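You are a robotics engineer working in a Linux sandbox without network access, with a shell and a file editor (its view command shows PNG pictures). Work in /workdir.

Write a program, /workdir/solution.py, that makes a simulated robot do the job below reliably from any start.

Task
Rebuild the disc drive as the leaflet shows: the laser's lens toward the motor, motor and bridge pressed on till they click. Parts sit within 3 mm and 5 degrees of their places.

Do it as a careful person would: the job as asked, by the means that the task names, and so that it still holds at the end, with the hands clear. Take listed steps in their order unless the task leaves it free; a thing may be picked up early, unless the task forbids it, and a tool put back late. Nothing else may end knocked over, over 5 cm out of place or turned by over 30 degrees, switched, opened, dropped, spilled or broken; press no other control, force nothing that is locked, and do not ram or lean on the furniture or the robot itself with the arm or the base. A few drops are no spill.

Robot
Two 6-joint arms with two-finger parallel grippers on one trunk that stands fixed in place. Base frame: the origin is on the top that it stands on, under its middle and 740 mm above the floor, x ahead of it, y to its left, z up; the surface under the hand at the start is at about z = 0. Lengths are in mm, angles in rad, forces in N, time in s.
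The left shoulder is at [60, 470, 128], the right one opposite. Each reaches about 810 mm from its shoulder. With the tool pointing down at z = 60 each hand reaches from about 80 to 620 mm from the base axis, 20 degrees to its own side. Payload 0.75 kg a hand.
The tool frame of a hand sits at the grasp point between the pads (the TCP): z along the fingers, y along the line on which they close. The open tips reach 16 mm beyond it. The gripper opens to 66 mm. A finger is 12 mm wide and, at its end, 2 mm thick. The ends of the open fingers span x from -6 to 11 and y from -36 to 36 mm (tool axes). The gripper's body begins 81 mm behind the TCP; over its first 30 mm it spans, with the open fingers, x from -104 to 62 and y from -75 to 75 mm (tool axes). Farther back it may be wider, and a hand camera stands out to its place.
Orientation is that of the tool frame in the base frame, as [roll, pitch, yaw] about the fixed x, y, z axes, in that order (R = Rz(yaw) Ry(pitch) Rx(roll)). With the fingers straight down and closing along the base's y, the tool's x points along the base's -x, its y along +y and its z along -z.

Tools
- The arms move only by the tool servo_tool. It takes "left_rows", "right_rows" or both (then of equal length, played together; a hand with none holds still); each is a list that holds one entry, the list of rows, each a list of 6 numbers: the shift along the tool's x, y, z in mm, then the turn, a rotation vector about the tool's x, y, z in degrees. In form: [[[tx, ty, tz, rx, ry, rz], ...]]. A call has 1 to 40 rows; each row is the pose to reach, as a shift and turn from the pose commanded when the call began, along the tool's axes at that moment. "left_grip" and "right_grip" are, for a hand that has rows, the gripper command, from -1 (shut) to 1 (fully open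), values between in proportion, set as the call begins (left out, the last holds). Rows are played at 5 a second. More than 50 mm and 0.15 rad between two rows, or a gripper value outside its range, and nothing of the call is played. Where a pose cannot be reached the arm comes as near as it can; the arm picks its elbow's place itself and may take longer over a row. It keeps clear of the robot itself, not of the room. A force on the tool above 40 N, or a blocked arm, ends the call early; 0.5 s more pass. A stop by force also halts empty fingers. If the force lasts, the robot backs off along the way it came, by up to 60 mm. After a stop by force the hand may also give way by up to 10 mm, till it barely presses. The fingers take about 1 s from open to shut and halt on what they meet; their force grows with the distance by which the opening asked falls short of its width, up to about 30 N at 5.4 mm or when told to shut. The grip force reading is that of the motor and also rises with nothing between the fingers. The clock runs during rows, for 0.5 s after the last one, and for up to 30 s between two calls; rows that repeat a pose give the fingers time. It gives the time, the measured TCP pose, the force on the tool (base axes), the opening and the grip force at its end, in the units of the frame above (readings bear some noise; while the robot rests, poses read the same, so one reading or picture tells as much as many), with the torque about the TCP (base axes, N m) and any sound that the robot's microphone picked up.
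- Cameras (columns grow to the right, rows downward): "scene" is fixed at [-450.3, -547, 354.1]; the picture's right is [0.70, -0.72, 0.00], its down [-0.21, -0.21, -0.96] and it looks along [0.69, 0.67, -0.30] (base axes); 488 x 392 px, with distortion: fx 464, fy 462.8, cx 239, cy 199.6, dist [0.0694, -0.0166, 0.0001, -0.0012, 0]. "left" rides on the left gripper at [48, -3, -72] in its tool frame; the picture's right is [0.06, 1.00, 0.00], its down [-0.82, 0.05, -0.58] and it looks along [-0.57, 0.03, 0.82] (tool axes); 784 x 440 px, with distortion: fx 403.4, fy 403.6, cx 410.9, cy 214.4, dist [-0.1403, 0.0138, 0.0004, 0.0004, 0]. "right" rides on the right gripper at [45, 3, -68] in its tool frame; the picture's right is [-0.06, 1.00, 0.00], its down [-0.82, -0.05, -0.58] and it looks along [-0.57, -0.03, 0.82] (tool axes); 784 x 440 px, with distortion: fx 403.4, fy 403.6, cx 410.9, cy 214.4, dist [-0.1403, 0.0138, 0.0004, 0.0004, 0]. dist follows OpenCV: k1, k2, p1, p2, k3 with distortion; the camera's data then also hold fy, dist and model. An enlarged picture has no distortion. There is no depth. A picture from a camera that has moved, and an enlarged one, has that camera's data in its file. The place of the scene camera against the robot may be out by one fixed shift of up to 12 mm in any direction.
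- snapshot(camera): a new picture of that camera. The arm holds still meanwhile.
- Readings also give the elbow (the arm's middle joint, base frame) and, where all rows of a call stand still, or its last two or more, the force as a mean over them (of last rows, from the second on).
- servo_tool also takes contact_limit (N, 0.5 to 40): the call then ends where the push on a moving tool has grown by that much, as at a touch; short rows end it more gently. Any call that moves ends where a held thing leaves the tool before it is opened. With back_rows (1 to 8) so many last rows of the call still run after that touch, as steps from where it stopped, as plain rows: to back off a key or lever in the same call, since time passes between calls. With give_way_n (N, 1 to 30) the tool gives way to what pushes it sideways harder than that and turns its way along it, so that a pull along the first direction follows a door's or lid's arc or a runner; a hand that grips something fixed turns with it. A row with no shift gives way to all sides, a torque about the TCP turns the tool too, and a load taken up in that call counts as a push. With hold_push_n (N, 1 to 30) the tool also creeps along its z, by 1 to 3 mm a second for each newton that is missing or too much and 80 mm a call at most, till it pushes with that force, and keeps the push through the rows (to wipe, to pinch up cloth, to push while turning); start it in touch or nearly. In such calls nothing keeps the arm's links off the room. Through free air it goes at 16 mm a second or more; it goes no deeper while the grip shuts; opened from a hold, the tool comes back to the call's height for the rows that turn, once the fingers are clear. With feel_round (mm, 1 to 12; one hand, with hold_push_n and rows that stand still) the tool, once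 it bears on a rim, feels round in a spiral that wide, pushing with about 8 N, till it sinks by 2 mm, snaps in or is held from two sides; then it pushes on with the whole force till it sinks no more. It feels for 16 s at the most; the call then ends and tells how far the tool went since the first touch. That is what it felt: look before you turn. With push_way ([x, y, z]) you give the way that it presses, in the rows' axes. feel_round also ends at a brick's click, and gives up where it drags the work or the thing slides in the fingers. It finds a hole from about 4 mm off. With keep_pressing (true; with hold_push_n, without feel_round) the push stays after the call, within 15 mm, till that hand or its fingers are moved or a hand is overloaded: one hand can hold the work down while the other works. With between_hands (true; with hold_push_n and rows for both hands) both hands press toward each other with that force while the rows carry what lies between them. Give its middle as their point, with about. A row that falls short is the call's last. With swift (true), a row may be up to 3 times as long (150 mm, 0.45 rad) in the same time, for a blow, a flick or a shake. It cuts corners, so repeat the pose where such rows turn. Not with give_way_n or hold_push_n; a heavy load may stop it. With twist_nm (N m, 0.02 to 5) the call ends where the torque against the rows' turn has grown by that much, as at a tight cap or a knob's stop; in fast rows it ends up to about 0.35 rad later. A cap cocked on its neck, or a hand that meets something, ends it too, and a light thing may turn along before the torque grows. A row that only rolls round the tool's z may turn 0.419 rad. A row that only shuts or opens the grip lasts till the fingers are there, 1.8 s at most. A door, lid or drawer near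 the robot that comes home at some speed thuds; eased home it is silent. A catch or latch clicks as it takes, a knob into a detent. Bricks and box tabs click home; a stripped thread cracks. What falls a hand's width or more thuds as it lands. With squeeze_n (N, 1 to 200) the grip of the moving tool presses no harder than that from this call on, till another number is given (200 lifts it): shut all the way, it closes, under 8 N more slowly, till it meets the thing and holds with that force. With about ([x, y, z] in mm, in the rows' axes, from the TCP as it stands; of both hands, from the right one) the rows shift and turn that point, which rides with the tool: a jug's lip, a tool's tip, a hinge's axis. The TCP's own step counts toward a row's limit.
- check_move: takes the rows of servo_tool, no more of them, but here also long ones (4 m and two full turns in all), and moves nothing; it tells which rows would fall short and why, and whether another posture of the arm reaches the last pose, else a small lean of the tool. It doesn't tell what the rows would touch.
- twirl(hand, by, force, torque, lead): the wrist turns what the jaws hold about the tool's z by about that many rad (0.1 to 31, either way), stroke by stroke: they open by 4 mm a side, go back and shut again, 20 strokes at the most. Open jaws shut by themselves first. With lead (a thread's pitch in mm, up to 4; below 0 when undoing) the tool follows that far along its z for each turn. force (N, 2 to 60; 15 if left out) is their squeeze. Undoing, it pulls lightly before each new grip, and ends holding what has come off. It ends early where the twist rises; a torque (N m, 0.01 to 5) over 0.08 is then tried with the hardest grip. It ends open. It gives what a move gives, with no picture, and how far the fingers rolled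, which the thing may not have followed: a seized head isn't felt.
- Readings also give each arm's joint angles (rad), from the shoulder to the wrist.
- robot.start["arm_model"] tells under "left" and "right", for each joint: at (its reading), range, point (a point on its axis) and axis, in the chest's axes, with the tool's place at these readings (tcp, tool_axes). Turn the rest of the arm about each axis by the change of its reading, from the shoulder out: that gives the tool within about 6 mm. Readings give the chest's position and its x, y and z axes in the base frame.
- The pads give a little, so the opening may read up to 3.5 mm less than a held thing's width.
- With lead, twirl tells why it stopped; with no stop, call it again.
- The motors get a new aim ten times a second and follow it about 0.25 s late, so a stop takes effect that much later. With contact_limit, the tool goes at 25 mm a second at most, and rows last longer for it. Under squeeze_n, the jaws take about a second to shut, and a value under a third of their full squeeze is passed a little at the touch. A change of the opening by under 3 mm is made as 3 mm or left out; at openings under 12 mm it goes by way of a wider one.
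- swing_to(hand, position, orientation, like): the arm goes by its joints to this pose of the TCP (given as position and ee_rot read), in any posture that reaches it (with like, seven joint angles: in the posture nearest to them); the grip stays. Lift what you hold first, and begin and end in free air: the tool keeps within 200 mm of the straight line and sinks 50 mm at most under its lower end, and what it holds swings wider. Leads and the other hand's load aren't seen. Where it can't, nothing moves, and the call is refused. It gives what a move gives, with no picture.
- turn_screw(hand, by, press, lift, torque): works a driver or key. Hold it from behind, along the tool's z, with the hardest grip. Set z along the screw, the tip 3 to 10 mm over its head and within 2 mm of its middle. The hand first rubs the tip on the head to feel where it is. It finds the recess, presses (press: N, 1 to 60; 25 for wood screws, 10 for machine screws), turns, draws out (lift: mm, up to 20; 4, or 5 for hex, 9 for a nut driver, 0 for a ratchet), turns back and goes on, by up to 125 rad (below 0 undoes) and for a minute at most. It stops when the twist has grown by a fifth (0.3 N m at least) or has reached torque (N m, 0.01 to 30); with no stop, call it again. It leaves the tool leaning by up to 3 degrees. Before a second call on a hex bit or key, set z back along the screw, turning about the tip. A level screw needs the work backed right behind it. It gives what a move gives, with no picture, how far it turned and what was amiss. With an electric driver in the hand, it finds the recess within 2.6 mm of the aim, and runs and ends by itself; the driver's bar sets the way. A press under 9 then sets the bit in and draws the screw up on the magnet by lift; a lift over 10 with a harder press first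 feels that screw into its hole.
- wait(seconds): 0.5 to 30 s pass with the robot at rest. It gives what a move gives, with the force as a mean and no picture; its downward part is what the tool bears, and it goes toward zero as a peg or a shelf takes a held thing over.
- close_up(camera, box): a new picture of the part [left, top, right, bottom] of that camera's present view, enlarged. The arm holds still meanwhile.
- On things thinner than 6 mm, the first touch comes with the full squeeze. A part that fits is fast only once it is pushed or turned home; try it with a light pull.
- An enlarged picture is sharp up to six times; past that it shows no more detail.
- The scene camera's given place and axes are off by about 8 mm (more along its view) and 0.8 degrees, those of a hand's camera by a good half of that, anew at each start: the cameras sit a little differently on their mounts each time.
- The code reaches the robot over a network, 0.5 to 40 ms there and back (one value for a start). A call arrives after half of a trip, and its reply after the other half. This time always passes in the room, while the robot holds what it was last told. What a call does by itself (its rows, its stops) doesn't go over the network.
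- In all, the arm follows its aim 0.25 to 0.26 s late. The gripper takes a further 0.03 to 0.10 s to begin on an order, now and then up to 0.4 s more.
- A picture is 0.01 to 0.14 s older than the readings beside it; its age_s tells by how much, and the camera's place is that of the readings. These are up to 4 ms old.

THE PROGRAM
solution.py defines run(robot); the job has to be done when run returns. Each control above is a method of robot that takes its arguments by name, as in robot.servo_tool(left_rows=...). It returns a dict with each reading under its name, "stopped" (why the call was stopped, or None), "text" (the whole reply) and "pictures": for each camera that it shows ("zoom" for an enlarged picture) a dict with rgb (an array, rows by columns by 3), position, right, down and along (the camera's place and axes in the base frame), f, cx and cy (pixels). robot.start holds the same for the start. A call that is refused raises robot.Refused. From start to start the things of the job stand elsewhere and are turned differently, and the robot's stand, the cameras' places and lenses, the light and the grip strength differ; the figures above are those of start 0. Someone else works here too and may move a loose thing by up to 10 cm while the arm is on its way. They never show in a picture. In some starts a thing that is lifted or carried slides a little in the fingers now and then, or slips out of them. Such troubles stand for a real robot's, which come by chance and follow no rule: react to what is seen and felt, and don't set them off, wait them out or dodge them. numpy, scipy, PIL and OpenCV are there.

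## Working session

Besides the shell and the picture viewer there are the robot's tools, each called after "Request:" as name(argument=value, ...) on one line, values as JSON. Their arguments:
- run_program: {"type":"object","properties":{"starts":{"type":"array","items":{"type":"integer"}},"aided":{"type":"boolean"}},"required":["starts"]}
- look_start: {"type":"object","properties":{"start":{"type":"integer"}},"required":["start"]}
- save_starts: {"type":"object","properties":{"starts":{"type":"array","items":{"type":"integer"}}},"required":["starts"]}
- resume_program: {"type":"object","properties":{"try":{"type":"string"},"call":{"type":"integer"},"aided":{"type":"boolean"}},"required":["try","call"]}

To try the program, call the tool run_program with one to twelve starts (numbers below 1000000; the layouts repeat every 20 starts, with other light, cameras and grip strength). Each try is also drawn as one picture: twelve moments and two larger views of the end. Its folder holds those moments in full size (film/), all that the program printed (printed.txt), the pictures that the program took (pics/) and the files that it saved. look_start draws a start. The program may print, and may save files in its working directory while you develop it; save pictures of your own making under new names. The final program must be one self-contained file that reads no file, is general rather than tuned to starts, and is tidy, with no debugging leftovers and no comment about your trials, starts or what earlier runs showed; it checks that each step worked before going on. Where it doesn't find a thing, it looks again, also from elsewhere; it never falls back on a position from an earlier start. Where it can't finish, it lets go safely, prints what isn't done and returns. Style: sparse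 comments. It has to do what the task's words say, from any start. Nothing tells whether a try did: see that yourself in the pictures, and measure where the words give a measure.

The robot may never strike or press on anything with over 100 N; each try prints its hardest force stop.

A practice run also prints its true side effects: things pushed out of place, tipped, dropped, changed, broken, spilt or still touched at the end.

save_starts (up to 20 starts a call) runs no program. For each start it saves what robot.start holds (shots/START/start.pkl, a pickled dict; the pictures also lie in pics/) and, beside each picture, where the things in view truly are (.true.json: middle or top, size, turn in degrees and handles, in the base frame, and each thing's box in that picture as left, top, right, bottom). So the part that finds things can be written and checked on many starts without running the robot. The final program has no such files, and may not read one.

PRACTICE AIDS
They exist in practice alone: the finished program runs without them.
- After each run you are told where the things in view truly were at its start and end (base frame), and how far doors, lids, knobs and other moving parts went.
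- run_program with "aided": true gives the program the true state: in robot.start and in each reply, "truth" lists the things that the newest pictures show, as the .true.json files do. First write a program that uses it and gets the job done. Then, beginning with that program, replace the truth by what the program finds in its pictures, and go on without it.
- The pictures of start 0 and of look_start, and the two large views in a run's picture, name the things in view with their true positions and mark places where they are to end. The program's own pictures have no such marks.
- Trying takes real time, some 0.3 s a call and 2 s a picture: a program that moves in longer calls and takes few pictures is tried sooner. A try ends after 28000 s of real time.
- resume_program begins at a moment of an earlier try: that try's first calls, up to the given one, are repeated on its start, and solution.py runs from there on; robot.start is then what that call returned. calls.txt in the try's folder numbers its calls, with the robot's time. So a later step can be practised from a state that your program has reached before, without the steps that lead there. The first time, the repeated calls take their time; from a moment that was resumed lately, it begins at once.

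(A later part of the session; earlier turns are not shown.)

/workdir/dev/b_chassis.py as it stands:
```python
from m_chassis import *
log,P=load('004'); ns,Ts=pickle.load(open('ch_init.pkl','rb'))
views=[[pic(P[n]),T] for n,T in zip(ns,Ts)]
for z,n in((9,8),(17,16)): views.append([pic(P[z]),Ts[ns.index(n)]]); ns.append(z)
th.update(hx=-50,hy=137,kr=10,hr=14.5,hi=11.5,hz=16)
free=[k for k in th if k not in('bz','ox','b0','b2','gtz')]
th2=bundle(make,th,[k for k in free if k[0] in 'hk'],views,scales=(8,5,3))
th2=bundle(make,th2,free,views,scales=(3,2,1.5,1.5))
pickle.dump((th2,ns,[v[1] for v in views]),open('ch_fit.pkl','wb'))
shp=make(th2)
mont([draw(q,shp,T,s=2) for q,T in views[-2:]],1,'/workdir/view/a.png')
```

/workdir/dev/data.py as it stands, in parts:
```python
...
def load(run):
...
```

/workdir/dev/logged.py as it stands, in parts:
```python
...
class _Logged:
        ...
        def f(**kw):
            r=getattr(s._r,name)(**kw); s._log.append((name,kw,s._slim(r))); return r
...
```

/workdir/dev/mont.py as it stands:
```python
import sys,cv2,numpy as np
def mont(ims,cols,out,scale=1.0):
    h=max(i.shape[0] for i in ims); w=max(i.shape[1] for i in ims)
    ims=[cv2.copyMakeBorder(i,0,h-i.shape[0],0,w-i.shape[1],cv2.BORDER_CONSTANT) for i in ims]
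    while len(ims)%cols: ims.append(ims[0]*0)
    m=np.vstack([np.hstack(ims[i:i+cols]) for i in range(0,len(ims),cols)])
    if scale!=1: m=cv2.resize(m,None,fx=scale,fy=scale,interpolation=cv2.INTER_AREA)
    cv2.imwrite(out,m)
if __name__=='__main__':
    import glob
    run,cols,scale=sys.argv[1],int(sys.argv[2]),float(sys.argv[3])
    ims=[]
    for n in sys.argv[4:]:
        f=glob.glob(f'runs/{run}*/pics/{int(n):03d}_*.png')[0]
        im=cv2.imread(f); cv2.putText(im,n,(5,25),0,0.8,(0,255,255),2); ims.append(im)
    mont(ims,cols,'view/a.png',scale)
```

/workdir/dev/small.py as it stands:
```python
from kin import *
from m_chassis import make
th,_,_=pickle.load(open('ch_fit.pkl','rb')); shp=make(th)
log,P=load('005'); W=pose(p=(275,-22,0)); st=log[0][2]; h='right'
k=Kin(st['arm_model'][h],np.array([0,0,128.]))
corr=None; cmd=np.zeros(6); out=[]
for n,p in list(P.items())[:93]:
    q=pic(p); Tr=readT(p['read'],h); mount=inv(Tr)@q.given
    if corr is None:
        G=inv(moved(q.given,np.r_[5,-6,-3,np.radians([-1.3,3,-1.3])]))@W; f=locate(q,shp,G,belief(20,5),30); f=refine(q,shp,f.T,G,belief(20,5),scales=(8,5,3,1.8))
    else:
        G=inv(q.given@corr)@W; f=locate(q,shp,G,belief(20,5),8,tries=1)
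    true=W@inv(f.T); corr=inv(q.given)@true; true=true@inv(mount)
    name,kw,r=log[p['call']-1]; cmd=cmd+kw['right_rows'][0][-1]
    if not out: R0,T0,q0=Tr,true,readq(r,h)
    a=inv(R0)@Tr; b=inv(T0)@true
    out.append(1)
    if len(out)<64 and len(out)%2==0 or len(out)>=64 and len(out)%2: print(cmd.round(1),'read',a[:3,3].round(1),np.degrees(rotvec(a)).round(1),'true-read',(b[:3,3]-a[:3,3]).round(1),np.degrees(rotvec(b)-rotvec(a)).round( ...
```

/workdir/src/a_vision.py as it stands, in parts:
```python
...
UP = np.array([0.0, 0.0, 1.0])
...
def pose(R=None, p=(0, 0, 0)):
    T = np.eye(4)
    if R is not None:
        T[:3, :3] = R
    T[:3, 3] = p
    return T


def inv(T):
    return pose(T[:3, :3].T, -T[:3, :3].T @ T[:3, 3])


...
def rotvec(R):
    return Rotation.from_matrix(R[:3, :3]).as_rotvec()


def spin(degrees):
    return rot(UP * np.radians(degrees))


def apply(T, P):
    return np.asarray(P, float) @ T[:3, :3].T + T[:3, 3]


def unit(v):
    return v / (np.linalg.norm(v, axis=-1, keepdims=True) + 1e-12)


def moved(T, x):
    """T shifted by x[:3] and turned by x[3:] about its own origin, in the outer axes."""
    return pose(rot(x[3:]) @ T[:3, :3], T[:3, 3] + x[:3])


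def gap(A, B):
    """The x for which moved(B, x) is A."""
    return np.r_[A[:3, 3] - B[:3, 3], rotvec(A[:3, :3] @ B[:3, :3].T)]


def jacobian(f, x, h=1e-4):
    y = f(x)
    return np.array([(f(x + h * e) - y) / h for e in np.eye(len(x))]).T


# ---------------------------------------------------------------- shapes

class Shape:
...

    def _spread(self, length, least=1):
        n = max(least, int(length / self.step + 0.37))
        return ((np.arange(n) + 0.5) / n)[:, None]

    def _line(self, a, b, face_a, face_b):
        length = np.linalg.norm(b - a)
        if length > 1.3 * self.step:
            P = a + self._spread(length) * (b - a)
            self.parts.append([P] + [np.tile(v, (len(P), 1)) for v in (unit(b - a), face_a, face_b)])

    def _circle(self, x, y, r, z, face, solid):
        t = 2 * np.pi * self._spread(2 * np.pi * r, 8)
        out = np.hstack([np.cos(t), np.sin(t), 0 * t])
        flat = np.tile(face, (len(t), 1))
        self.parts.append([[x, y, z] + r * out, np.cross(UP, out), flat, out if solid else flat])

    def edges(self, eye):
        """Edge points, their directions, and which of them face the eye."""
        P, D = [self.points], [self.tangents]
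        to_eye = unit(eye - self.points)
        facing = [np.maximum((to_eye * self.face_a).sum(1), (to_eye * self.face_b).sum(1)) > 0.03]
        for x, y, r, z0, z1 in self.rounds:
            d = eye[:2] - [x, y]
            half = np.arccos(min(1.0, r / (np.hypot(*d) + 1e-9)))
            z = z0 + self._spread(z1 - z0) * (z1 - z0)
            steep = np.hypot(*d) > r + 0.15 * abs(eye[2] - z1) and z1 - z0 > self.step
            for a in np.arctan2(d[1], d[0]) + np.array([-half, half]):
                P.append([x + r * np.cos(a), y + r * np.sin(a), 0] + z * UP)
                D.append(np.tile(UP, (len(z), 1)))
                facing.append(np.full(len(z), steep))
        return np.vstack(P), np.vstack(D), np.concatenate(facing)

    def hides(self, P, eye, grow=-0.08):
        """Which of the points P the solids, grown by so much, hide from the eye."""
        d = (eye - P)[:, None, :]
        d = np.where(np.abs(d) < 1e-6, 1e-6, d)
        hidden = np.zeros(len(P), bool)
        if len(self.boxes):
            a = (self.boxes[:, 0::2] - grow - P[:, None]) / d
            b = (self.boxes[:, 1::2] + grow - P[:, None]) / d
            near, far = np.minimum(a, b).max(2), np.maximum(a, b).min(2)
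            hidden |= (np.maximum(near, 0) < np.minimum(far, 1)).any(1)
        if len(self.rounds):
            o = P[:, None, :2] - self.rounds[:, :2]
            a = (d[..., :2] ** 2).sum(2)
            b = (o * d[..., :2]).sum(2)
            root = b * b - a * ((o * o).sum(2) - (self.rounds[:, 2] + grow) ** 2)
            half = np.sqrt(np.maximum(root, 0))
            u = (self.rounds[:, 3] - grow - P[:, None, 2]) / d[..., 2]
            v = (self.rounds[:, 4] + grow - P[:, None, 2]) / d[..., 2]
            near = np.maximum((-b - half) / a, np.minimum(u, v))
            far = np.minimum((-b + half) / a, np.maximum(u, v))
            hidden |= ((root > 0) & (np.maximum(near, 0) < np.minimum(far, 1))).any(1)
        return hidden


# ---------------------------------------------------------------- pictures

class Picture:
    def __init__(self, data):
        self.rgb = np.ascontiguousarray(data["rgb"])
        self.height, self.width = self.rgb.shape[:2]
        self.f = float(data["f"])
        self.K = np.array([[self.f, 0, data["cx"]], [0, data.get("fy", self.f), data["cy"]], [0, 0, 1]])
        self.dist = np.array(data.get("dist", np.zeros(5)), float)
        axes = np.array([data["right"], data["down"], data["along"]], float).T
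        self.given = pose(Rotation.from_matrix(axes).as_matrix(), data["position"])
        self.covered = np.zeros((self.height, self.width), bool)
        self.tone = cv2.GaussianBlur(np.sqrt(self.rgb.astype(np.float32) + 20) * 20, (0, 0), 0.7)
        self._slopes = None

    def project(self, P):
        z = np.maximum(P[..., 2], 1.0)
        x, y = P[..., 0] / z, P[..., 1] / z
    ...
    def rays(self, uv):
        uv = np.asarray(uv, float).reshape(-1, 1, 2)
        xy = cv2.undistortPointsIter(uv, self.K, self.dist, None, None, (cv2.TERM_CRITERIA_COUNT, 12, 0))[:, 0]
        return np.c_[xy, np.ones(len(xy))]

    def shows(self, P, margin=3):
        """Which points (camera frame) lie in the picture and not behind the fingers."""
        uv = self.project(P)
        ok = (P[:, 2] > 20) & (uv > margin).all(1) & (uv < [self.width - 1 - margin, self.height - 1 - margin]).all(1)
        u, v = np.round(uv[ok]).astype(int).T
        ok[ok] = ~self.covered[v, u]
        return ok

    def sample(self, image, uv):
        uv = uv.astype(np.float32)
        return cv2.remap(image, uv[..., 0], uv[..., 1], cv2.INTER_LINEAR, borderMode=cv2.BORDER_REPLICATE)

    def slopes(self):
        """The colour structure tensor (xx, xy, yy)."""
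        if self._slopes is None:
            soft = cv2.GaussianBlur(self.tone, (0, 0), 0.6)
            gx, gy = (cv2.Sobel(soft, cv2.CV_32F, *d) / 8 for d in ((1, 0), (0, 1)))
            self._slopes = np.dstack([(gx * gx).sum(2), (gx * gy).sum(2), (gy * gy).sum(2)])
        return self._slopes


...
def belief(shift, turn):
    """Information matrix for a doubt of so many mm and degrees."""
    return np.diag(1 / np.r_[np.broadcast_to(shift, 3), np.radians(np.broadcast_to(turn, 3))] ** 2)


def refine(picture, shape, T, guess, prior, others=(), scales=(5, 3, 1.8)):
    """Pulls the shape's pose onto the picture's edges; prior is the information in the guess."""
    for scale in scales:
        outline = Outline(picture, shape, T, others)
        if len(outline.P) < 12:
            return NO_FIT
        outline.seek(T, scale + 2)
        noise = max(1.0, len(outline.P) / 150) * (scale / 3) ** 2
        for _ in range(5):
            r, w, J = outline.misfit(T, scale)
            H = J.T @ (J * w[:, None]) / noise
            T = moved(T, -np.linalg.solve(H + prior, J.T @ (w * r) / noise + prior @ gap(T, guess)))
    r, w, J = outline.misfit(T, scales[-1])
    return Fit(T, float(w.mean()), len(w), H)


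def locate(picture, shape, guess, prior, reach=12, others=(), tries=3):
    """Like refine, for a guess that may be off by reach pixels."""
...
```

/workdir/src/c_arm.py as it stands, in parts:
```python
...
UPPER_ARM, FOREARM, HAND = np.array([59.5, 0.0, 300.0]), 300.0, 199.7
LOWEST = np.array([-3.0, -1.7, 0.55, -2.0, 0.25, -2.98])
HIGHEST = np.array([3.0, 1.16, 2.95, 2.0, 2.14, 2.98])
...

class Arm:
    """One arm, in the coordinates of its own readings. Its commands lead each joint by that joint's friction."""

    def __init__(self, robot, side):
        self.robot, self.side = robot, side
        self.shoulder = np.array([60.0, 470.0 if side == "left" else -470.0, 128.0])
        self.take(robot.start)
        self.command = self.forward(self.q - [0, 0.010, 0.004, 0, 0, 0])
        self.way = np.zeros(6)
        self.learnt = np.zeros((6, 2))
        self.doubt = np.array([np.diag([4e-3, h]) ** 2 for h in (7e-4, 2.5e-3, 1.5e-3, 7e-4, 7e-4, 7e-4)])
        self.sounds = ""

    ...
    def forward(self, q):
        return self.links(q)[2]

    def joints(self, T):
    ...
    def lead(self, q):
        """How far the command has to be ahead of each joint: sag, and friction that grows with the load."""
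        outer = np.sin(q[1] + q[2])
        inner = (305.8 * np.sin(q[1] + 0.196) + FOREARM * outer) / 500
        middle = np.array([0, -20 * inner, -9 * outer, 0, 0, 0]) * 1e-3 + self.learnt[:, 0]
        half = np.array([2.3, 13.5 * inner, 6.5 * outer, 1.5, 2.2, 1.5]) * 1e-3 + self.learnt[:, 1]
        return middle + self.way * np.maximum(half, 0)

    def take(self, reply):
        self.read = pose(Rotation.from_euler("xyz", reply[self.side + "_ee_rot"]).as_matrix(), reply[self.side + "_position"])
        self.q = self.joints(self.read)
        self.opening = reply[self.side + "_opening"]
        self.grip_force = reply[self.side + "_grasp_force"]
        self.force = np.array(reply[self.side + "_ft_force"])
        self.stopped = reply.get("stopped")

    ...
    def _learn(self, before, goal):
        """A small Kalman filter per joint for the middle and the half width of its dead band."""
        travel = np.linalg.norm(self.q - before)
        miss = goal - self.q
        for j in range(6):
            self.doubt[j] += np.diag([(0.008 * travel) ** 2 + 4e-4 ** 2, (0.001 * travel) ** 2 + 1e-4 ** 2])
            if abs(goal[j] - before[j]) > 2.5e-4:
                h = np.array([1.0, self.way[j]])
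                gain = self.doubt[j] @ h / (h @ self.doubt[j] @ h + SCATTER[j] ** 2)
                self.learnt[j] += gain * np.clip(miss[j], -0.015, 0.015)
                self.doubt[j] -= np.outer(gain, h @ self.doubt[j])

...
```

```bash
cd /workdir && python3 - <<'E'
s=open('src/a_vision.py').read()
s=s.replace('''    return Rotation.from_matrix(R[:3, :3]).as_rotvec()
''','''    v = np.array([R[2, 1] - R[1, 2], R[0, 2] - R[2, 0], R[1, 0] - R[0, 1]]) / 2
    sine = np.sqrt(v @ v)
    return v * np.arctan2(sine, (R[0, 0] + R[1, 1] + R[2, 2] - 1) / 2) / (sine + 1e-15)
''')
s=s.replace('''def gap(A, B):''','''def raised(T, dz):
    return pose(T[:3, :3], T[:3, 3] + dz * UP)


def tilt(T):
    return np.degrees(np.arccos(np.clip(T[2, 2], -1, 1)))


def gap(A, B):''')
a=s.index('# ---------------------------------------------------------------- shapes'); b=s.index('    def _spread')
s=s[:a]+'''# ---------------------------------------------------------------- colours

BOARD, TABLE, WHITE, GREY, DARK, YELLOW, BRASS, ORANGE, RED, BLUE, GREEN = range(11)

# Mean and spread of log(R/G), log(B/G) and of the log brightness against the board's.
HUES = np.array([
    [-0.21, 0.13, -0.10, 0.06, 0.06, 0.45], [-0.22, -0.15, -0.55, 0.06, 0.07, 0.45],
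    [0.01, -0.04, 0.20, 0.06, 0.08, 0.28], [-0.01, 0.00, -0.50, 0.06, 0.07, 0.30],
    [-0.02, 0.00, -1.45, 0.08, 0.09, 0.45], [0.19, -1.25, -0.10, 0.09, 0.35, 0.45],
    [0.17, -0.55, -0.85, 0.12, 0.22, 0.45], [0.65, -1.10, 0.10, 0.18, 0.38, 0.40],
    [0.95, -0.08, -0.30, 0.30, 0.14, 0.50], [-0.55, 0.52, -0.10, 0.20, 0.14, 0.50],
    [-0.85, -0.45, -0.60, 0.22, 0.12, 0.50]], np.float32)

# What a paint may also look like in shade or glare.
LOOKS = np.eye(len(HUES), dtype=np.float32)
LOOKS[WHITE, GREY] = 0.6
LOOKS[GREY, [WHITE, DARK]] = 0.7, 0.8
LOOKS[DARK, GREY] = 0.6
LOOKS[YELLOW, BRASS] = 0.5
LOOKS[BRASS, [YELLOW, ORANGE, DARK]] = 0.6, 0.5, 0.4


def chroma(rgb):
    v = np.log(rgb.astype(np.float32) + 6)
    return np.stack([v[..., 0] - v[..., 1], v[..., 2] - v[..., 1], v.max(-1)], -1)


# ---------------------------------------------------------------- shapes

class Shape:
    """Solids, and the edges that they show.

    solids: boxes (x0, x1, y0, y1, z0, z1, paint) and upright cylinders (x, y, radius, z0, z1, paint);
    blanks: solids whose edges are not used; rings: level circles (x, y, radius, z); lines: pairs of points.
    """

    def __init__(self, solids=(), blanks=(), rings=(), lines=(), step=2.0):
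        boxes, rounds = ([s for s in list(solids) + list(blanks) if len(s) == n] for n in (7, 6))
        self.boxes = np.array(boxes, float).reshape(-1, 7)[:, :6]
        self.rounds = np.array(rounds, float).reshape(-1, 6)[:, :5]
        self.paint = np.array([s[-1] for s in boxes + rounds], int)
        self.drums = [s[:5] for s in solids if len(s) == 6]
        self.step = step
        self.parts = []
        axes = np.eye(3)
        for ends in [np.reshape(s[:6], (3, 2)).astype(float) for s in solids if len(s) == 7]:
            for k in range(3):
                i, j = (k + 1) % 3, (k + 2) % 3
                for a in (0, 1):
                    for b in (0, 1):
                        p = axes[i] * ends[i, a] + axes[j] * ends[j, b]
                        self._line(p + axes[k] * ends[k, 0], p + axes[k] * ends[k, 1],
                                   axes[i] * (2 * a - 1), axes[j] * (2 * b - 1))
        for x, y, r, z0, z1 in self.drums:
            self._circle(x, y, r, z1, UP, True)
            self._circle(x, y, r, z0, -UP, True)
        for x, y, r, z in rings:
            self._circle(x, y, r, z, UP if z > 0 else -UP, False)
        for a, b in lines:
            self._line(np.array(a, float), np.array(b, float), UP, -UP)
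        self.points, self.tangents, self.face_a, self.face_b = [np.vstack(c) for c in zip(*self.parts)]
        self.centre = (self.points.min(0) + self.points.max(0)) / 2
        self.radius = np.linalg.norm(self.points - self.centre, axis=1).max()

'''+s[b:]
s=s.replace("for x, y, r, z0, z1 in self.rounds:\n            d = eye","for x, y, r, z0, z1 in self.drums:\n            d = eye")
a=s.index('    def hides'); b=s.index('# ---------------------------------------------------------------- pictures')
s=s[:a]+'''    def _entries(self, P, d, grow=0.0):
        """For each ray P + t d and each solid, grown by so much, the first t >= 0 inside it, or infinity."""
        P, d = P.reshape(-1, 1, 3), d.reshape(-1, 1, 3)
        d = np.where(np.abs(d) < 1e-6, 1e-6, d)
        a = (self.boxes[:, 0::2] - grow - P) / d
        b = (self.boxes[:, 1::2] + grow - P) / d
        near, far = np.minimum(a, b).max(2), np.maximum(a, b).min(2)
        o = P[..., :2] - self.rounds[:, :2]
        a, b = (d[..., :2] ** 2).sum(2), (o * d[..., :2]).sum(2)
        half = np.sqrt(np.maximum(b * b - a * ((o * o).sum(2) - (self.rounds[:, 2] + grow) ** 2), 0))
        u = (self.rounds[:, 3] - grow - P[..., 2]) / d[..., 2]
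        v = (self.rounds[:, 4] + grow - P[..., 2]) / d[..., 2]
        near = np.maximum(np.hstack([near, np.maximum((-b - half) / a, np.minimum(u, v))]), 0)
        far = np.hstack([far, np.minimum((-b + half) / a, np.maximum(u, v))])
        return np.where(near < far, near, np.inf)

    def hides(self, P, eye, grow=-0.08):
        return (self._entries(P, eye - P, grow) < 1).any(1)

    def cast(self, P, d):
        """The paint that each ray meets first (or -1), and how far along."""
        t = self._entries(P, d)
        return np.where(np.isfinite(t).any(1), self.paint[t.argmin(1)], -1), t.min(1)


'''+s[b:]
s=s.replace('''        self._slopes = None

''','''        self._slopes = None
        self.cast = np.float32([0, 0, 5.2])

''',1)
s=s.replace('''    def slopes(self):''','''    def balance(self, cast):
        """Takes the colour cast and the exposure from the board and the table."""
        F = chroma(cv2.blur(self.rgb, (3, 3))[::5, ::5][~self.covered[::5, ::5]])
        self.cast = cast
        for width in (0.11, 0.06):
            offsets = [F - HUES[k, :3] - [0, 0, 0.1] for k in (BOARD, TABLE)]
            near = np.vstack([o[(np.hypot(*(o - self.cast)[:, :2].T) < width) & (o[:, 2] > 4.3)] for o in offsets])
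            if len(near) > 300:
                self.cast = np.median(near, axis=0).astype(np.float32)

    def paints(self, P):
        """How well the picture shows each paint at a grid of points (camera frame)."""
        F = chroma(self.sample(self.rgb, self.project(P))) - self.cast
        p = (1 + (((F[..., None, :] - HUES[:, :3]) / HUES[:, 3:]) ** 2).sum(-1) / 6) ** -4.5
        p /= p.sum(-1, keepdims=True)
        return p @ LOOKS.T * self.shows(P.reshape(-1, 3), 1).reshape(*P.shape[:2], 1)

    def slopes(self):''')
s=s.replace('''def refine(''','''def turned(information, R):
    both = np.kron(np.eye(2), R[:3, :3])
    return both @ information @ both.T


def match(picture, shape, poses, reach):
    """Slides each pose (camera frame) across the line of sight to where the colours fit best.
    Gives (score, pose) pairs, the best first."""
    step = min(shape.radius / 9, 4.0)
    centre = apply(poses[0], shape.centre)
    u = unit(np.cross([0, 1, 0], centre))
    v = unit(np.cross(centre, u))
    inner, extra = int(shape.radius / step + 3.5), int(np.ceil(reach / step))
    s = np.arange(-inner - extra, inner + extra + 1) * step
    grid = centre + s[None, :, None] * u + s[:, None, None] * v
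    paints = np.unique(shape.paint)
    seen = np.ascontiguousarray(picture.paints(grid)[..., paints], np.float32)
    window = grid[extra:len(s) - extra, extra:len(s) - extra]
    found = []
    for T in poses:
        shift = apply(T, shape.centre) - centre
        paint = shape.cast(inv(T)[:3, 3], (window + shift) @ T[:3, :3])[0].reshape(window.shape[:2])
        rim = (cv2.dilate(np.uint8(paint >= 0), np.ones((5, 5))) > 0) & (paint < 0)
        masks = paint[..., None] == paints
        area = masks.sum((0, 1))
        share = np.sqrt(area) / (np.sqrt(area).sum() + 1e-9)
        kernel = share * (masks / np.maximum(area, 1) - rim[..., None] / max(rim.sum(), 1))
        _, score, _, (i, j) = cv2.minMaxLoc(cv2.matchTemplate(seen, np.float32(kernel), cv2.TM_CCORR))
        found.append((score, pose(T[:3, :3], T[:3, 3] - shift + step * ((i - extra) * u + (j - extra) * v))))
    return sorted(found, key=lambda pair: -pair[0])


def refine(''')
open('src/a_vision.py','w').write(s)
E
cat > src/b_parts.py <<'E'
from a_vision import *

# ---------------------------------------------------------------- the drive
# The bench frame lies on the table under the middle of the chassis, x toward the leaflet.
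# A part's own frame lies in the middle of its underside, with the bench's axes once it is fitted.

FLOOR, DECK_LEVEL, TOWER_TOP = 11.3, 23.2, 50.0
POSTS = [(48, 42), (-48, 42), (48, 2), (-48, 2)]
PINS = {"small gear": (-15.5, -46), "large gear": (-46, -46)}
SIDES = (-1, 1)


def span(side, a, b):
    return sorted((side * a, side * b))


def loop(corners):
    return list(zip(corners, corners[1:] + corners[:1]))


def oblong(x0, x1, y0, y1, z):
    return loop([(x0, y0, z), (x1, y0, z), (x1, y1, z), (x0, y1, z)])


def chassis_shape(with_board):
    solids = [(-75, 75, -85, 85, 8, FLOOR, GREY), (73, 75, -85, 85, FLOOR, 20, DARK), (-75, -72, -85, 85, 8, 24, DARK),
              (24, 68, -78, -24, FLOOR, 12.8, GREEN), (48, -58, 9.9, 12.8, 25.5, GREY)]
    rings = []
    for s in SIDES:
        solids += [(-72, 75, *span(s, 83, 85), FLOOR, 20, DARK), (-31.8, -8.2, *span(s, 72.5, 82.9), FLOOR, TOWER_TOP, DARK),
                   (-20, s * 77.6, 2.4, TOWER_TOP, 57.4, DARK)]
        rings += [(-20, s * 77.6, 1, 59)]
        for t in SIDES:
            solids += [(*span(t, 75.6, 83.7), *span(s, 50, 93.7), 8, 14, DARK), (*span(t, 45, 75.6), *span(s, 85.6, 93.7), 8, 14, DARK)]
    solids += [(x, y, 2.45, FLOOR, 30, GREY) for x, y in POSTS] + [(x, y, 1.9, FLOOR, 23.3, GREY) for x, y in PINS.values()]
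    rings += [(x, y, 1, 32) for x, y in POSTS] + [(x, y, 0.8, 25.3) for x, y in PINS.values()]
    if with_board:
        solids += [(-150, 150, -340, 340, 0, 8, BOARD), (-50, 139, 14.5, 8, 15.5, DARK)]
    return Shape(solids, rings=rings)


def gear_shape(teeth, root, tip, paint):
    corners = [(spin(360 * k / teeth) @ [r, y, 5]).tolist() for k in range(teeth)
               for r, y in ((root, -1.15), (tip, -0.55), (tip, 0.55), (root, 1.15))]
    return Shape([(0, 0, 7, 5, 17, paint)], [(0, 0, root + 0.5, 0, 4.9, paint)], [(0, 0, 3.2, 17)], loop(corners), 0.8)


CHASSIS, BENCH = chassis_shape(False), chassis_shape(True)


class Kind:
    """A sort of part. grips: (direction of closing in degrees, width); tips: fingertip heights to try;
    period: the turn after which it looks the same (0 if it is round); size: its radius seen from above."""

    def __init__(self, name, shape, key, size, grips, tips, period=0, count=1, squeeze=200):
        self.name, self.shape, self.key, self.size = name, shape, key, size
        self.grips, self.tips, self.period, self.count, self.squeeze = grips, tips, period, count, squeeze
        self.round = period < 90
        self.large = size > 25


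DAMPER = Kind("damper", Shape([(0, 0, 7, 0, 12, YELLOW)], rings=[(0, 0, 3.75, 12), (0, 0, 3.75, 0)], step=0.8),
              YELLOW, 8, [(0, 14)], (3.5, 5.5), count=4, squeeze=12)
SMALL_GEAR = Kind("small gear", gear_shape(18, 10.5, 12.5, RED), RED, 12, [(0, 14)], (8.5, 10.5), period=20)
LARGE_GEAR = Kind("large gear", gear_shape(30, 17, 19, WHITE), WHITE, 18, [(0, 14)], (8.5, 10.5), period=12)
DECK = Kind("deck", Shape(
    [(-56, 56, -28, 28, 0, 3.75, DARK), (10.5, 39.8, -19.6, 19.6, 3.75, 8.8, DARK), (-20, 0, 16.6, 3.75, 8.8, DARK)]
    + [(-38, 40, *span(s, 25.7, 28), 3.75, 10.6, DARK) for s in SIDES],
    [(0, 44, *span(s, 20.3, 23.8), 5, 9, DARK) for s in SIDES],
    [(s * 48, t * 20, 3.1, 3.75) for s in SIDES for t in SIDES] + [(-20, 0, 14.8, 8.8)],
    oblong(12.2, 38, -18, 18, 8.8), 1.5), DARK, 28, [(90, 56)], (1.0, 3.5), period=360)
MOTOR = Kind("motor", Shape([(0, 0, 12.7, 0, 13.9, BRASS), (0, 0, 13.5, 13.9, 16.9, DARK), (0, 0, 7.25, 16.9, 18.9, DARK)], step=1),
             DARK, 14, [(0, 27)], (8.0, 10.0))
LASER = Kind("laser block", Shape(
    [(-11, 11, -16, 16, 0, 14.3, GREY)], [(2.9, 10.6, -13.35, 13.35, 14.3, 14.6, ORANGE), (-5.1, 0, 4.5, 14.3, 15.2, BLUE)],
    [(-5.1, 0, 4.6, 15.3)], oblong(2.9, 10.6, -13.35, 13.35, 14.7), 1), GREY, 15, [(0, 22), (90, 32)], (7.5, 9.0), period=360)
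BRIDGE = Kind("bridge", Shape(
    [(-20, 20, -85, 85, 0, 6.1, BLUE)] + [(*span(s, 17.8, 20), -68, 68, 6.1, 10.6, BLUE) for s in SIDES],
    rings=[(0, 22, 11.75, 6.1), (0, 77.5, 2.9, 6.1), (0, -77.5, 2.9, 6.1)], step=1.5), BLUE, 26, [(0, 40)], (1.0, 3.5), period=360)
CLAMP = Kind("disc clamp", Shape(
    [(0, 0, 11, 0, 5.9, WHITE), (0, 0, 15, 5.9, 8.3, WHITE), (0, 0, 8.8, 8.3, 19.7, WHITE)], [(0, 0, 6, 19.7, 20.5, DARK)],
    [(0, 0, 6, 20.6)], step=1), WHITE, 15, [(0, 17.6)], (11.5, 13.5))
KINDS = [DAMPER, SMALL_GEAR, LARGE_GEAR, DECK, MOTOR, LASER, BRIDGE, CLAMP]


class Seat:
    """Where a part goes. depth: how far it sinks from first touch; clicks: it has to be pressed home."""

    def __init__(self, kind, place, depth, clicks=False):
        self.kind, self.T, self.depth, self.clicks = kind, pose(p=place), depth, clicks
        self.part = None


def leaflet_steps():
    return [Seat(DAMPER, (x, y, FLOOR), 20.7) for x, y in POSTS] + [
        Seat(SMALL_GEAR, (*PINS["small gear"], FLOOR), 14), Seat(LARGE_GEAR, (*PINS["large gear"], FLOOR), 14),
        Seat(DECK, (0, 22, DECK_LEVEL), 9), Seat(MOTOR, (-20, 22, DECK_LEVEL + 3.75), 5, clicks=True),
        Seat(LASER, (25, 22, DECK_LEVEL + 3.75), 5), Seat(BRIDGE, (-20, 0, TOWER_TOP), 9, clicks=True),
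        Seat(CLAMP, (-20, 22, TOWER_TOP + 0.2), 6)]
E
python3 - <<'E'
import sys; sys.path[:0]=['/workdir/src']
from b_parts import *
for k in KINDS: print(k.name,len(k.shape.points),k.shape.centre.round(1),round(k.shape.radius,1))
print(len(BENCH.points))
E
cat shots/3/pics/000_right.json
```

```text
damper 168 [-0.  0.  6.] 9.2
small gear 261 [ 0.  0. 11.] 13.9
large gear 315 [ 0.  0. 11.] 19.9
deck 1438 [0.  0.  5.3] 62.8
motor 420 [-0.   0.   9.4] 15.8
laser block 371 [0.  0.  7.6] 20.7
bridge 1409 [0.  0.  5.3] 87.4
disc clamp 474 [ 0.   0.  10.3] 15.6
5616
{"position": [273.2, -145.8, 313.0], "right": [0.0564, 0.9984, -0.0115], "down": [0.8212, -0.0398, 0.5692], "along": [0.5679, -0.0416, -0.8221], "f": 403.4, "cx": 410.9, "cy": 214.4, "fy": 403.6, "dist": [-0.1403, 0.0138, 0.0004, 0.0004, 0], "model": "radial", "age_s": 0.053}
```

```bash
cd /workdir && python3 - <<'E'
s=open('src/a_vision.py').read()
s=s.replace('''        self.centre = (self.points.min(0) + self.points.max(0)) / 2
        self.radius = np.linalg.norm(self.points - self.centre, axis=1).max()
''','''        cloud = [self.points]
        for x, y, r, z0, z1 in self.rounds:
            t = np.linspace(0, 2 * np.pi, int(2 * r) + 6, endpoint=False)
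            cloud += [np.c_[x + r * np.cos(t), y + r * np.sin(t), z + 0 * t] for z in np.linspace(z0, z1, int((z1 - z0) / 4) + 2)]
        self.cloud = np.vstack(cloud)
        self.centre = (self.cloud.min(0) + self.cloud.max(0)) / 2
        self.radius = np.linalg.norm(self.cloud - self.centre, axis=1).max()
''')
open('src/a_vision.py','w').write(s)
s=open('src/c_arm.py').read()
s=s.replace("(0.008 * travel) ** 2 + 4e-4 ** 2","(0.008 * travel) ** 2 + 7e-4 ** 2")
s=s.replace('''        outer = np.sin(q[1] + q[2])
        inner = (305.8 * np.sin(q[1] + 0.196) + FOREARM * outer) / 500
''','''        inner, outer = levers(q)
''')
s=s.replace('''class Arm:''','''def levers(q):
    """The loads on the shoulder and the elbow, about 1 at full stretch."""
    outer = np.sin(q[1] + q[2])
    return (UPPER_ARM @ [np.cos(q[1]), 0, np.sin(q[1])] + FOREARM * outer) / 500, outer


class Arm:''')
open('src/c_arm.py','w').write(s)
E
cat > src/d_hand.py <<'E'
from b_parts import *
from c_arm import *

# ---------------------------------------------------------------- hands and their cameras

TIP = np.array([2.8, 0.0, 16.0])


def finger_edges(opening):
    lines = []
    for s in SIDES:
        inner, outer, far, near_root, far_root = [(x, s * (opening / 2 + y), z) for x, y, z in (
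            (7.64, 0.09, 16), (7.64, 1.65, 16), (-2.06, -0.13, 15.5), (13.66, 14.66, -14), (-20.14, 4.94, -34))]
        lines += [(outer, near_root), (inner, far), (far, far_root), (inner, outer)]
    return Shape(lines=lines, step=1.0)


def hand_solids(opening):
    """A finger, its root, the camera and the body as half spaces n . (x, |y|, z) <= d, in the tool frame."""
    def box(x0, x1, y0, y1, z0, z1):
        return [(-1, 0, 0, -x0), (1, 0, 0, x1), (0, -1, 0, -y0), (0, 1, 0, y1), (0, 0, -1, -z0), (0, 0, 1, z1)]
    w = opening / 2
    finger = [(0, 0, 1, 16), (0, 0, -1, 81), (0, -1, -0.1, -w - 1.5), (0, 1, 0.434, w + 8.6), (1, 0, 0.2, 10.9), (-1, 0, 0.365, 7.9)]
    planes = np.array([finger, box(-35, 24.5, w + 3.5, w + 25, -81, -42.5), box(25, 80, -27, 27, -100, -56),
                       box(-104, 62, -75, 75, -150, -81)], float)
    return planes / np.linalg.norm(planes[..., :3], axis=-1, keepdims=True)


class View:
    """A picture with the camera's and the tool's pose in the bench frame."""

    def __init__(self, picture, camera, tool):
        self.picture, self.camera, self.tool = picture, camera, tool
        self.back = inv(camera)
        self.anchored = False

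    def shows(self, P, margin=3):
        return self.picture.shows(apply(self.back, P).reshape(-1, 3), margin)

    def occluders(self, things):
        return [(thing.kind.shape, self.back @ thing.T, 0.6) for thing in things]


class Hand(Arm):
    """An arm in the bench frame. What it sees of the bench calibrates its joints; its fingers calibrate its camera."""

    def __init__(self, robot, side):
        super().__init__(robot, side)
        first = Picture(robot.start["pictures"][side])
        self.given_mount = self.mount = inv(self.read) @ first.given
        self.finger_fits = []
        u, v = np.meshgrid(np.arange(1.5, first.width, 4), np.arange(1.5, first.height, 4))
        self.rays = first.rays(np.dstack([u, v])).reshape(*u.shape, 3)
        self.cast = first.cast
        # The bench's pose, the joints' offsets, the tool's offset, and the give of shoulder and elbow.
        self.expected = np.r_[275.0, np.zeros(19)]
        self.spread = np.r_[90, 90, 4, np.radians([0.3, 0.3, 2] + [2.2] * 6), [1.5] * 3, np.radians([0.5] * 3 + [0.8] * 2)]
        self.x, self.covariance = self.expected.copy(), np.diag(self.spread ** 2)
        self.sightings = []
        self.anchor, self.residual = np.eye(4), np.zeros(6)

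    def offsets(self, q, x):
        return x[6:12] + np.r_[0, x[18:] * levers(q), 0, 0, 0]

    def model(self, q, x):
        return inv(moved(np.eye(4), x[:6])) @ self.forward(q + self.offsets(q, x)) @ moved(np.eye(4), x[12:18]) @ self.mount

    def local(self, camera):
        """What the last sighting showed beyond the model; it holds only nearby."""
        return self.residual * np.exp(-np.sum((gap(camera, self.anchor) * [1, 1, 1, 150, 150, 150]) ** 2) / 150 ** 2)

    def camera(self):
        C = self.model(self.q, self.x)
        return moved(C, self.local(C))

    def tool(self):
        return self.camera() @ inv(self.mount)

    def from_base(self):
        return inv(moved(np.eye(4), self.x[:6]))

    def posture(self, T):
        """The joint readings at which the tool is at T, or None if it can't get there."""
        C = T @ self.mount
        C = moved(C, -self.local(C))
        wanted = moved(np.eye(4), self.x[:6]) @ C @ inv(moved(np.eye(4), self.x[12:18]) @ self.mount)
        true = self.joints(wanted)
        q = true - self.offsets(true - self.offsets(true, self.x), self.x)
        return q if true[2] > 0.3 and (q > LOWEST).all() and (q < HIGHEST).all() else None

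    def reading(self, T):
        q = self.posture(T)
        if q is None:
            raise Trouble("a pose is out of reach")
        return self.forward(q)

    def doubt(self):
        """The covariance of the camera's pose."""
        C = self.model(self.q, self.x)
        J = jacobian(lambda x: gap(self.model(self.q, x), C), self.x)
        return J @ self.covariance @ J.T + MODEL_NOISE

    def viewpoint(self, target, R, distance, above=16.0):
        """The tool pose with orientation R that shows the target so many degrees above the picture's middle."""
        ray = np.array([0, -np.sin(np.radians(above)), np.cos(np.radians(above))])
        return pose(R, target - R @ apply(self.mount, ray * distance))

    def look(self, things=(), holding=None):
        """Takes a picture; things may hide the bench, and so may the held (kind, pose in the tool frame)."""
        picture = Picture(self.robot.snapshot(camera=self.side)["pictures"][self.side])
        self.read = picture.given @ inv(self.given_mount)
        self.q = self.joints(self.read)
        if len(self.finger_fits) < 3 and self.opening > 60:
            self._find_fingers(picture)
        picture.covered = self._cover(picture)
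        picture.balance(self.cast)
        self.cast = picture.cast
        others = [(thing.kind.shape, inv(self.camera()) @ thing.T, 1.0) for thing in things]
        if holding:
            others.append((holding[0].shape, inv(self.mount) @ holding[1], 1.5))
        anchored = self._find_bench(picture, others)
        view = View(picture, self.camera(), self.tool())
        view.anchored = anchored
        return view

    def _find_fingers(self, picture):
        edges, guess, prior = finger_edges(self.opening), inv(self.given_mount), belief(6, 0.3)
        starts = [inv(self.mount)] if self.finger_fits else [
            locate(picture, edges, moved(guess, np.r_[0, 0, d, 0, 0, 0]), prior, 50, tries=2).T for d in (-12, -6, 0, 6, 12)]
        fit = max((refine(picture, edges, T, guess, prior, scales=(10, 6, 4, 2.5, 1.8)) for T in starts), key=lambda f: f.score)
        note("fingers", self.side, round(fit.score, 2), inv(fit.T)[:3, 3].round(2))  #dev
        if fit.score > 0.72:
            self.finger_fits.append((fit.score, gap(inv(fit.T), self.given_mount)))
            scores, shifts = zip(*self.finger_fits)
            self.mount = moved(self.given_mount, np.average(shifts, 0, np.array(scores) ** 12))

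    def _cover(self, picture):
        covered = np.zeros(self.rays.shape[:2], bool)
        for s in SIDES:
            eye, d = self.mount[:3, 3] * [1, s, 1], self.rays @ self.mount[:3, :3].T * [1, s, 1]
            for planes in hand_solids(self.opening)[:2]:
                rate = d @ planes[:, :3].T
                t = (planes[:, 3] - planes[:, :3] @ eye) / rate
                covered |= np.where(rate < 0, t, 0).max(-1) < np.where(rate > 0, t, np.inf).min(-1)
        covered = cv2.resize(np.uint8(covered), (picture.width, picture.height), interpolation=cv2.INTER_NEAREST)
        return cv2.dilate(covered, np.ones((9, 9))) > 0

    def _find_bench(self, picture, others):
        guess = inv(self.camera())
        A = jacobian(lambda x: gap(inv(moved(inv(guess), x)), guess), np.zeros(6))
        doubt = A @ self.doubt() @ A.T
        prior = np.linalg.inv(doubt)
        shift = np.sqrt(np.trace(doubt[:2, :2]))
        pixels = shift * picture.f / max(guess[2, 3], 150)
        if pixels > 9:
            if picture.shows(apply(guess, CHASSIS.cloud)).mean() < 0.3:
                return False
            fit = self._search_chassis(picture, guess, min(2.5 * shift, 170))
            if fit.score > 0.45:
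                fit = refine(picture, BENCH, fit.T, guess, prior / 4, others, (3, 1.8))
        elif pixels > 2:
            fit = locate(picture, BENCH, guess, prior, 3 * pixels, others, tries=2)
        else:
            fit = refine(picture, BENCH, guess, guess, prior, others)
        note("bench", self.side, round(pixels, 1), round(fit.score, 2), fit.count, gap(inv(fit.T), inv(guess))[:3].round(1))  #dev
        if fit.score < 0.45 or fit.count < 60:
            return False
        A = jacobian(lambda x: gap(inv(moved(inv(fit.T), x)), fit.T), np.zeros(6))
        H = A.T @ fit.information @ A
        self.sightings.append((self.q, inv(fit.T), H @ np.linalg.inv(np.eye(6) + MODEL_NOISE @ H)))
        self._calibrate()
        self.anchor = self.model(self.q, self.x)
        self.residual = gap(inv(fit.T), self.anchor)
        return True

    def _search_chassis(self, picture, guess, reach):
        starts = [guess]
        for reach in (reach, 12):
            middle = starts[0]
            poses = [middle @ pose(spin(a)) for a in (-9, -4.5, 0, 4.5, 9)]
            poses = [moved(T, np.r_[T[:3, 3] * k, 0, 0, 0]) for T in poses for k in (0, -0.07, 0.07)]
            starts = [T for _, T in match(picture, CHASSIS, poses, reach)[:3]]
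        fits = [locate(picture, CHASSIS, T, belief(20, 5), 14, tries=1) for T in starts]
        return max((refine(picture, CHASSIS, f.T, f.T, belief(20, 5), scales=(8, 5, 3, 1.8)) for f in fits), key=lambda f: f.score)

    def _calibrate(self):
        for _ in range(4 if len(self.sightings) < 5 else 1):
            H = np.diag(self.spread ** -2.0)
            g = H @ (self.x - self.expected)
            for q, seen, W in self.sightings[:6] + self.sightings[6:][-30:]:
                miss = gap(self.model(q, self.x), seen)
                J = jacobian(lambda x: gap(self.model(q, x), seen), self.x)
                if len(self.sightings) > 4:
                    W = W / (1 + miss @ W @ miss / 40)
                H += J.T @ W @ J
                g += J.T @ W @ miss
            self.covariance = np.linalg.inv(H)
            self.x = self.x - self.covariance @ g
E
python3 - <<'E'
s=open('/workdir/src/d_hand.py').read()
s=s.replace('''TIP = np.array([2.8, 0.0, 16.0])
''','''TIP = np.array([2.8, 0.0, 16.0])
MODEL_NOISE = np.linalg.inv(belief(0.6, 0.2))


class Trouble(Exception):
    """A step that did not work."""


def note(*words):  #dev
    print(len(globals().get("LOG", ())) - 1, *words)  #dev
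''')
open('/workdir/src/d_hand.py','w').write(s)
E
cat > dev/replay.py <<'E'
from bundle import *
import time, pickle
from d_hand import *
class Fake:
    def __init__(s,run):
        import glob
        s.log,s.P=load(run); s.start=dict(s.log[0][2]); d=glob.glob(f'/workdir/runs/{run}*')[0]
        s.start['pictures']={c:{**p,'rgb':cv2.imread(f'{d}/pics/000_{c}.png')[:,:,::-1].copy()} for c,p in s.start['pictures'].items()}
    def at(s,n,hand):
        s.n=n; hand.take(s.P[n]['read'])
    def snapshot(s,camera):
        p=s.P[s.n]; return {'pictures':{camera:{**p,'rgb':cv2.imread(p['file'])[:,:,::-1].copy()}}}
if __name__=='__main__':
    F=Fake('004'); H={h:Hand(F,h) for h in('left','right')}
    for n in [31,19,29]+list(range(34,70))+[118,122,129]+list(range(70,117)):
        if n not in F.P or F.P[n]['zoom']: continue
        h=H[F.P[n]['hand']]; F.at(n,h); t=time.time(); v=h.look(); print('   pic',n,round(time.time()-t,2),'s',v.picture.cast,np.sqrt(np.diag(h.doubt()))[:3])
    for h in H.values(): print(h.x[:3],np.degrees(h.x[3:12]),h.x[12:15],np.degrees(h.x[15:]))
E
cd dev && python3 replay.py
```

```text
Traceback (most recent call last):
  File "/workdir/dev/replay.py", line 3, in <module>
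    from d_hand import *
  File "/workdir/src/d_hand.py", line 1, in <module>
    from b_parts import *
  File "/workdir/dev/b_parts.py", line 8, in <module>
    shp=make(t0); views=[]
  File "/workdir/dev/m_parts.py", line 7, in deck
    return Shape(B,[(t.cx,0,t.cr,t.z,t.cz)],[(a*48,b*t.hy,t.hr,t.z) for a in(-1,1) for b in(-1,1)]+[(t.cx,0,t.ci,t.cz)],rect(t.g0,t.g1,-t.gy,t.gy,t.fz),blanks=[(0,44,*sorted((s*20.3,s*23.8)),5,9) for s in(-1,1)],step=1.5)
TypeError: Shape.__init__() got multiple values for argument 'blanks'
```

```bash
cd /workdir/dev && mkdir -p old && mv b_parts.py b_chassis.py b_finger.py m_*.py kin2.py kin3.py hyst.py small.py old/ && python3 replay.py
```

```text
-1 fingers right 0.96 [ 47.27   3.9  -66.26]Traceback (most recent call last):
  File "/workdir/dev/replay.py", line 17, in <module>
    h=H[F.P[n]['hand']]; F.at(n,h); t=time.time(); v=h.look(); print('   pic',n,round(time.time()-t,2),'s',v.picture.cast,np.sqrt(np.diag(h.doubt()))[:3])
                                                     ~~~~~~^^
  File "/workdir/src/d_hand.py", line 130, in look
    anchored = self._find_bench(picture, others)
  File "/workdir/src/d_hand.py", line 160, in _find_bench
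    doubt = A @ self.doubt() @ A.T
                ~~~~~~~~~~^^
TypeError: 'numpy.ndarray' object is not callable
```

```bash
cd /workdir/dev && sed -i 's/self\.doubt\[j\]/self.band_doubt[j]/g; s/self\.doubt = /self.band_doubt = /; s/self\.learnt/self.band/g' ../src/c_arm.py && python3 replay.py | paste - - | cut -c1-170
```

```text
-1 fingers right 0.96 [ 47.27   3.9  -66.26]	-1 bench right 206.5 0.77 1709 [ 7.9 15.5  0.9]
   pic 31 0.92 s [ 0.02 -0.    5.41] [0.88 0.88 0.87]	-1 fingers right 0.9 [ 47.31   3.99 -66.21]
-1 bench right 11.1 0.76 1710 [ 2.1 -0.7 -0.3]	   pic 19 0.71 s [ 0.01 -0.    5.34] [0.88 0.86 0.83]
-1 fingers right 0.99 [ 47.25   3.93 -66.26]	-1 bench right 3.6 0.78 2224 [-1.4  0.5 -0.2]
   pic 29 0.21 s [ 0.02 -0.01  5.36] [0.81 0.86 0.79]	   pic 37 0.03 s [ 0.01 -0.    5.41] [3.37 2.24 1.32]
-1 bench right 7.2 0.75 1335 [ 0.1 -0.3 -0.4]	   pic 40 0.18 s [ 0.01 -0.    5.33] [0.87 0.86 0.84]
-1 bench right 5.7 0.78 166 [ 2.4 -1.  -0.4]	   pic 44 0.09 s [ 0.01 -0.    5.37] [1.02 0.79 0.76]
-1 bench right 3.1 0.73 1273 [-0.8  0.7 -0.3]	   pic 47 0.14 s [ 0.01 -0.01  5.36] [0.82 0.77 0.77]
-1 bench right 5.4 0.8 133 [-0.  -0.3  0.1]	   pic 51 0.09 s [ 0.01 -0.    5.31] [0.94 0.73 0.71]
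-1 bench right 2.9 0.77 1118 [-1.5  1.3 -0.3]	   pic 54 0.15 s [ 0.01 -0.01  5.33] [0.82 0.81 0.74]
-1 bench right 4.9 0.86 94 [ 0.1 -1.1  0.3]	   pic 58 0.1 s [ 0.01 -0.    5.38] [0.84 0.74 0.71]
-1 bench right 2.8 0.87 456 [-1.  -0.   0.4]	   pic 61 0.11 s [ 0.   -0.01  5.38] [0.74 0.73 0.71]
-1 bench right 4.0 0.73 371 [ 0.7 -0.5  0.2]	   pic 65 0.11 s [ 0.01 -0.    5.31] [0.69 0.73 0.67]
-1 bench right 2.6 0.67 1733 [-0.4  0.   0.5]	   pic 68 0.18 s [ 0.01 -0.    5.36] [0.67 0.71 0.68]
-1 fingers left 0.99 [ 46.62  -3.12 -78.73]	-1 bench left 178.5 0.79 1440 [-3.1 17.7 -6.3]
   pic 118 0.89 s [ 0.03 -0.01  5.25] [0.9  0.9  0.88]	-1 fingers left 0.96 [ 46.68  -3.19 -78.58]
-1 bench left 8.5 0.82 1609 [ 2.6 -0.2  1.5]	   pic 122 0.18 s [ 0.03 -0.01  5.41] [0.87 0.85 0.79]
-1 fingers left 0.91 [ 46.72  -3.02 -78.71]	-1 bench left 5.1 0.78 1621 [ 0.  -0.2  5.2]
   pic 129 0.18 s [ 0.03 -0.01  5.29] [0.8  0.85 0.82]	   pic 73 0.03 s [ 0.02 -0.01  5.25] [5.15 1.67 1.76]
   pic 75 0.03 s [ 0.02 -0.01  5.2 ] [5.07 3.22 2.36]	-1 bench left 7.0 0.74 1820 [6.5 2.1 5.4]
   pic 79 0.2 s [ 0.03 -0.01  5.28] [0.91 0.83 0.85]	-1 bench left 3.5 0.77 2479 [-0.9 -1.2 -0.8]
   pic 81 0.2 s [ 0.04 -0.01  5.31] [0.86 0.84 0.82]	-1 bench left 3.9 0.79 466 [ 1.2  0.8 -0. ]
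   pic 84 0.1 s [ 0.03 -0.01  5.36] [0.83 0.84 0.7 ]	-1 bench left 2.9 0.71 1222 [-0.8 -0.  -0.3]
   pic 87 0.13 s [ 0.03 -0.01  5.3 ] [0.74 0.77 0.68]	-1 bench left 4.7 0.88 217 [0.  0.6 0.2]
   pic 89 0.09 s [ 0.02 -0.01  5.26] [0.79 0.82 0.67]	-1 bench left 4.8 0.79 430 [-0.8 -0.6  0.3]
   pic 92 0.1 s [ 0.02 -0.02  5.14] [0.73 0.76 0.72]	-1 bench left 4.4 0.79 491 [-0.9 -0.1 -0.8]
   pic 94 0.11 s [ 0.01 -0.01  5.29] [0.73 0.72 0.66]	-1 bench left 2.6 0.73 1443 [-0.1  0.1  1.2]
   pic 97 0.15 s [ 0.03 -0.02  5.29] [0.68 0.71 0.68]	-1 bench left 2.7 0.71 2114 [-0.3  0.6  0.2]
   pic 100 0.19 s [ 0.03 -0.01  5.22] [0.7  0.75 0.71]	-1 bench left 2.8 0.72 853 [ 0.7 -0.3 -0.2]
   pic 103 0.13 s [ 0.03 -0.01  5.33] [0.69 0.72 0.68]	-1 bench left 3.0 0.76 424 [-0.9 -1.1  0. ]
   pic 106 0.11 s [ 0.03 -0.01  5.25] [0.65 0.67 0.64]	-1 bench left 3.8 0.95 187 [0.7 0.4 0.6]
   pic 108 0.1 s [ 0.02 -0.02  5.18] [0.69 0.7  0.64]	-1 bench left 3.2 0.72 705 [ 0.1  0.2 -0.3]
   pic 111 0.13 s [ 0.03 -0.01  5.23] [0.66 0.72 0.67]	-1 bench left 2.6 0.75 1799 [-0.3  0.3 -0.4]
   pic 114 0.18 s [ 0.04 -0.01  5.38] [0.66 0.73 0.68]	[276.28 -20.75  -0.33] [-0.33  0.45  0.45 -0.51  0.92 -0.42  3.    0.08 -2.28] [ 1.31 -0.8  -0.66] [ 0.22 -0.09 -0.
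[264.09 -19.19  -1.22] [-0.03 -0.06  0.32 -0.4  -0.14  0.37  2.24  2.39  0.3 ] [ 0.2   0.25 -0.19] [-0.15 -0.27  0.02  0.15 -0.16]	
```

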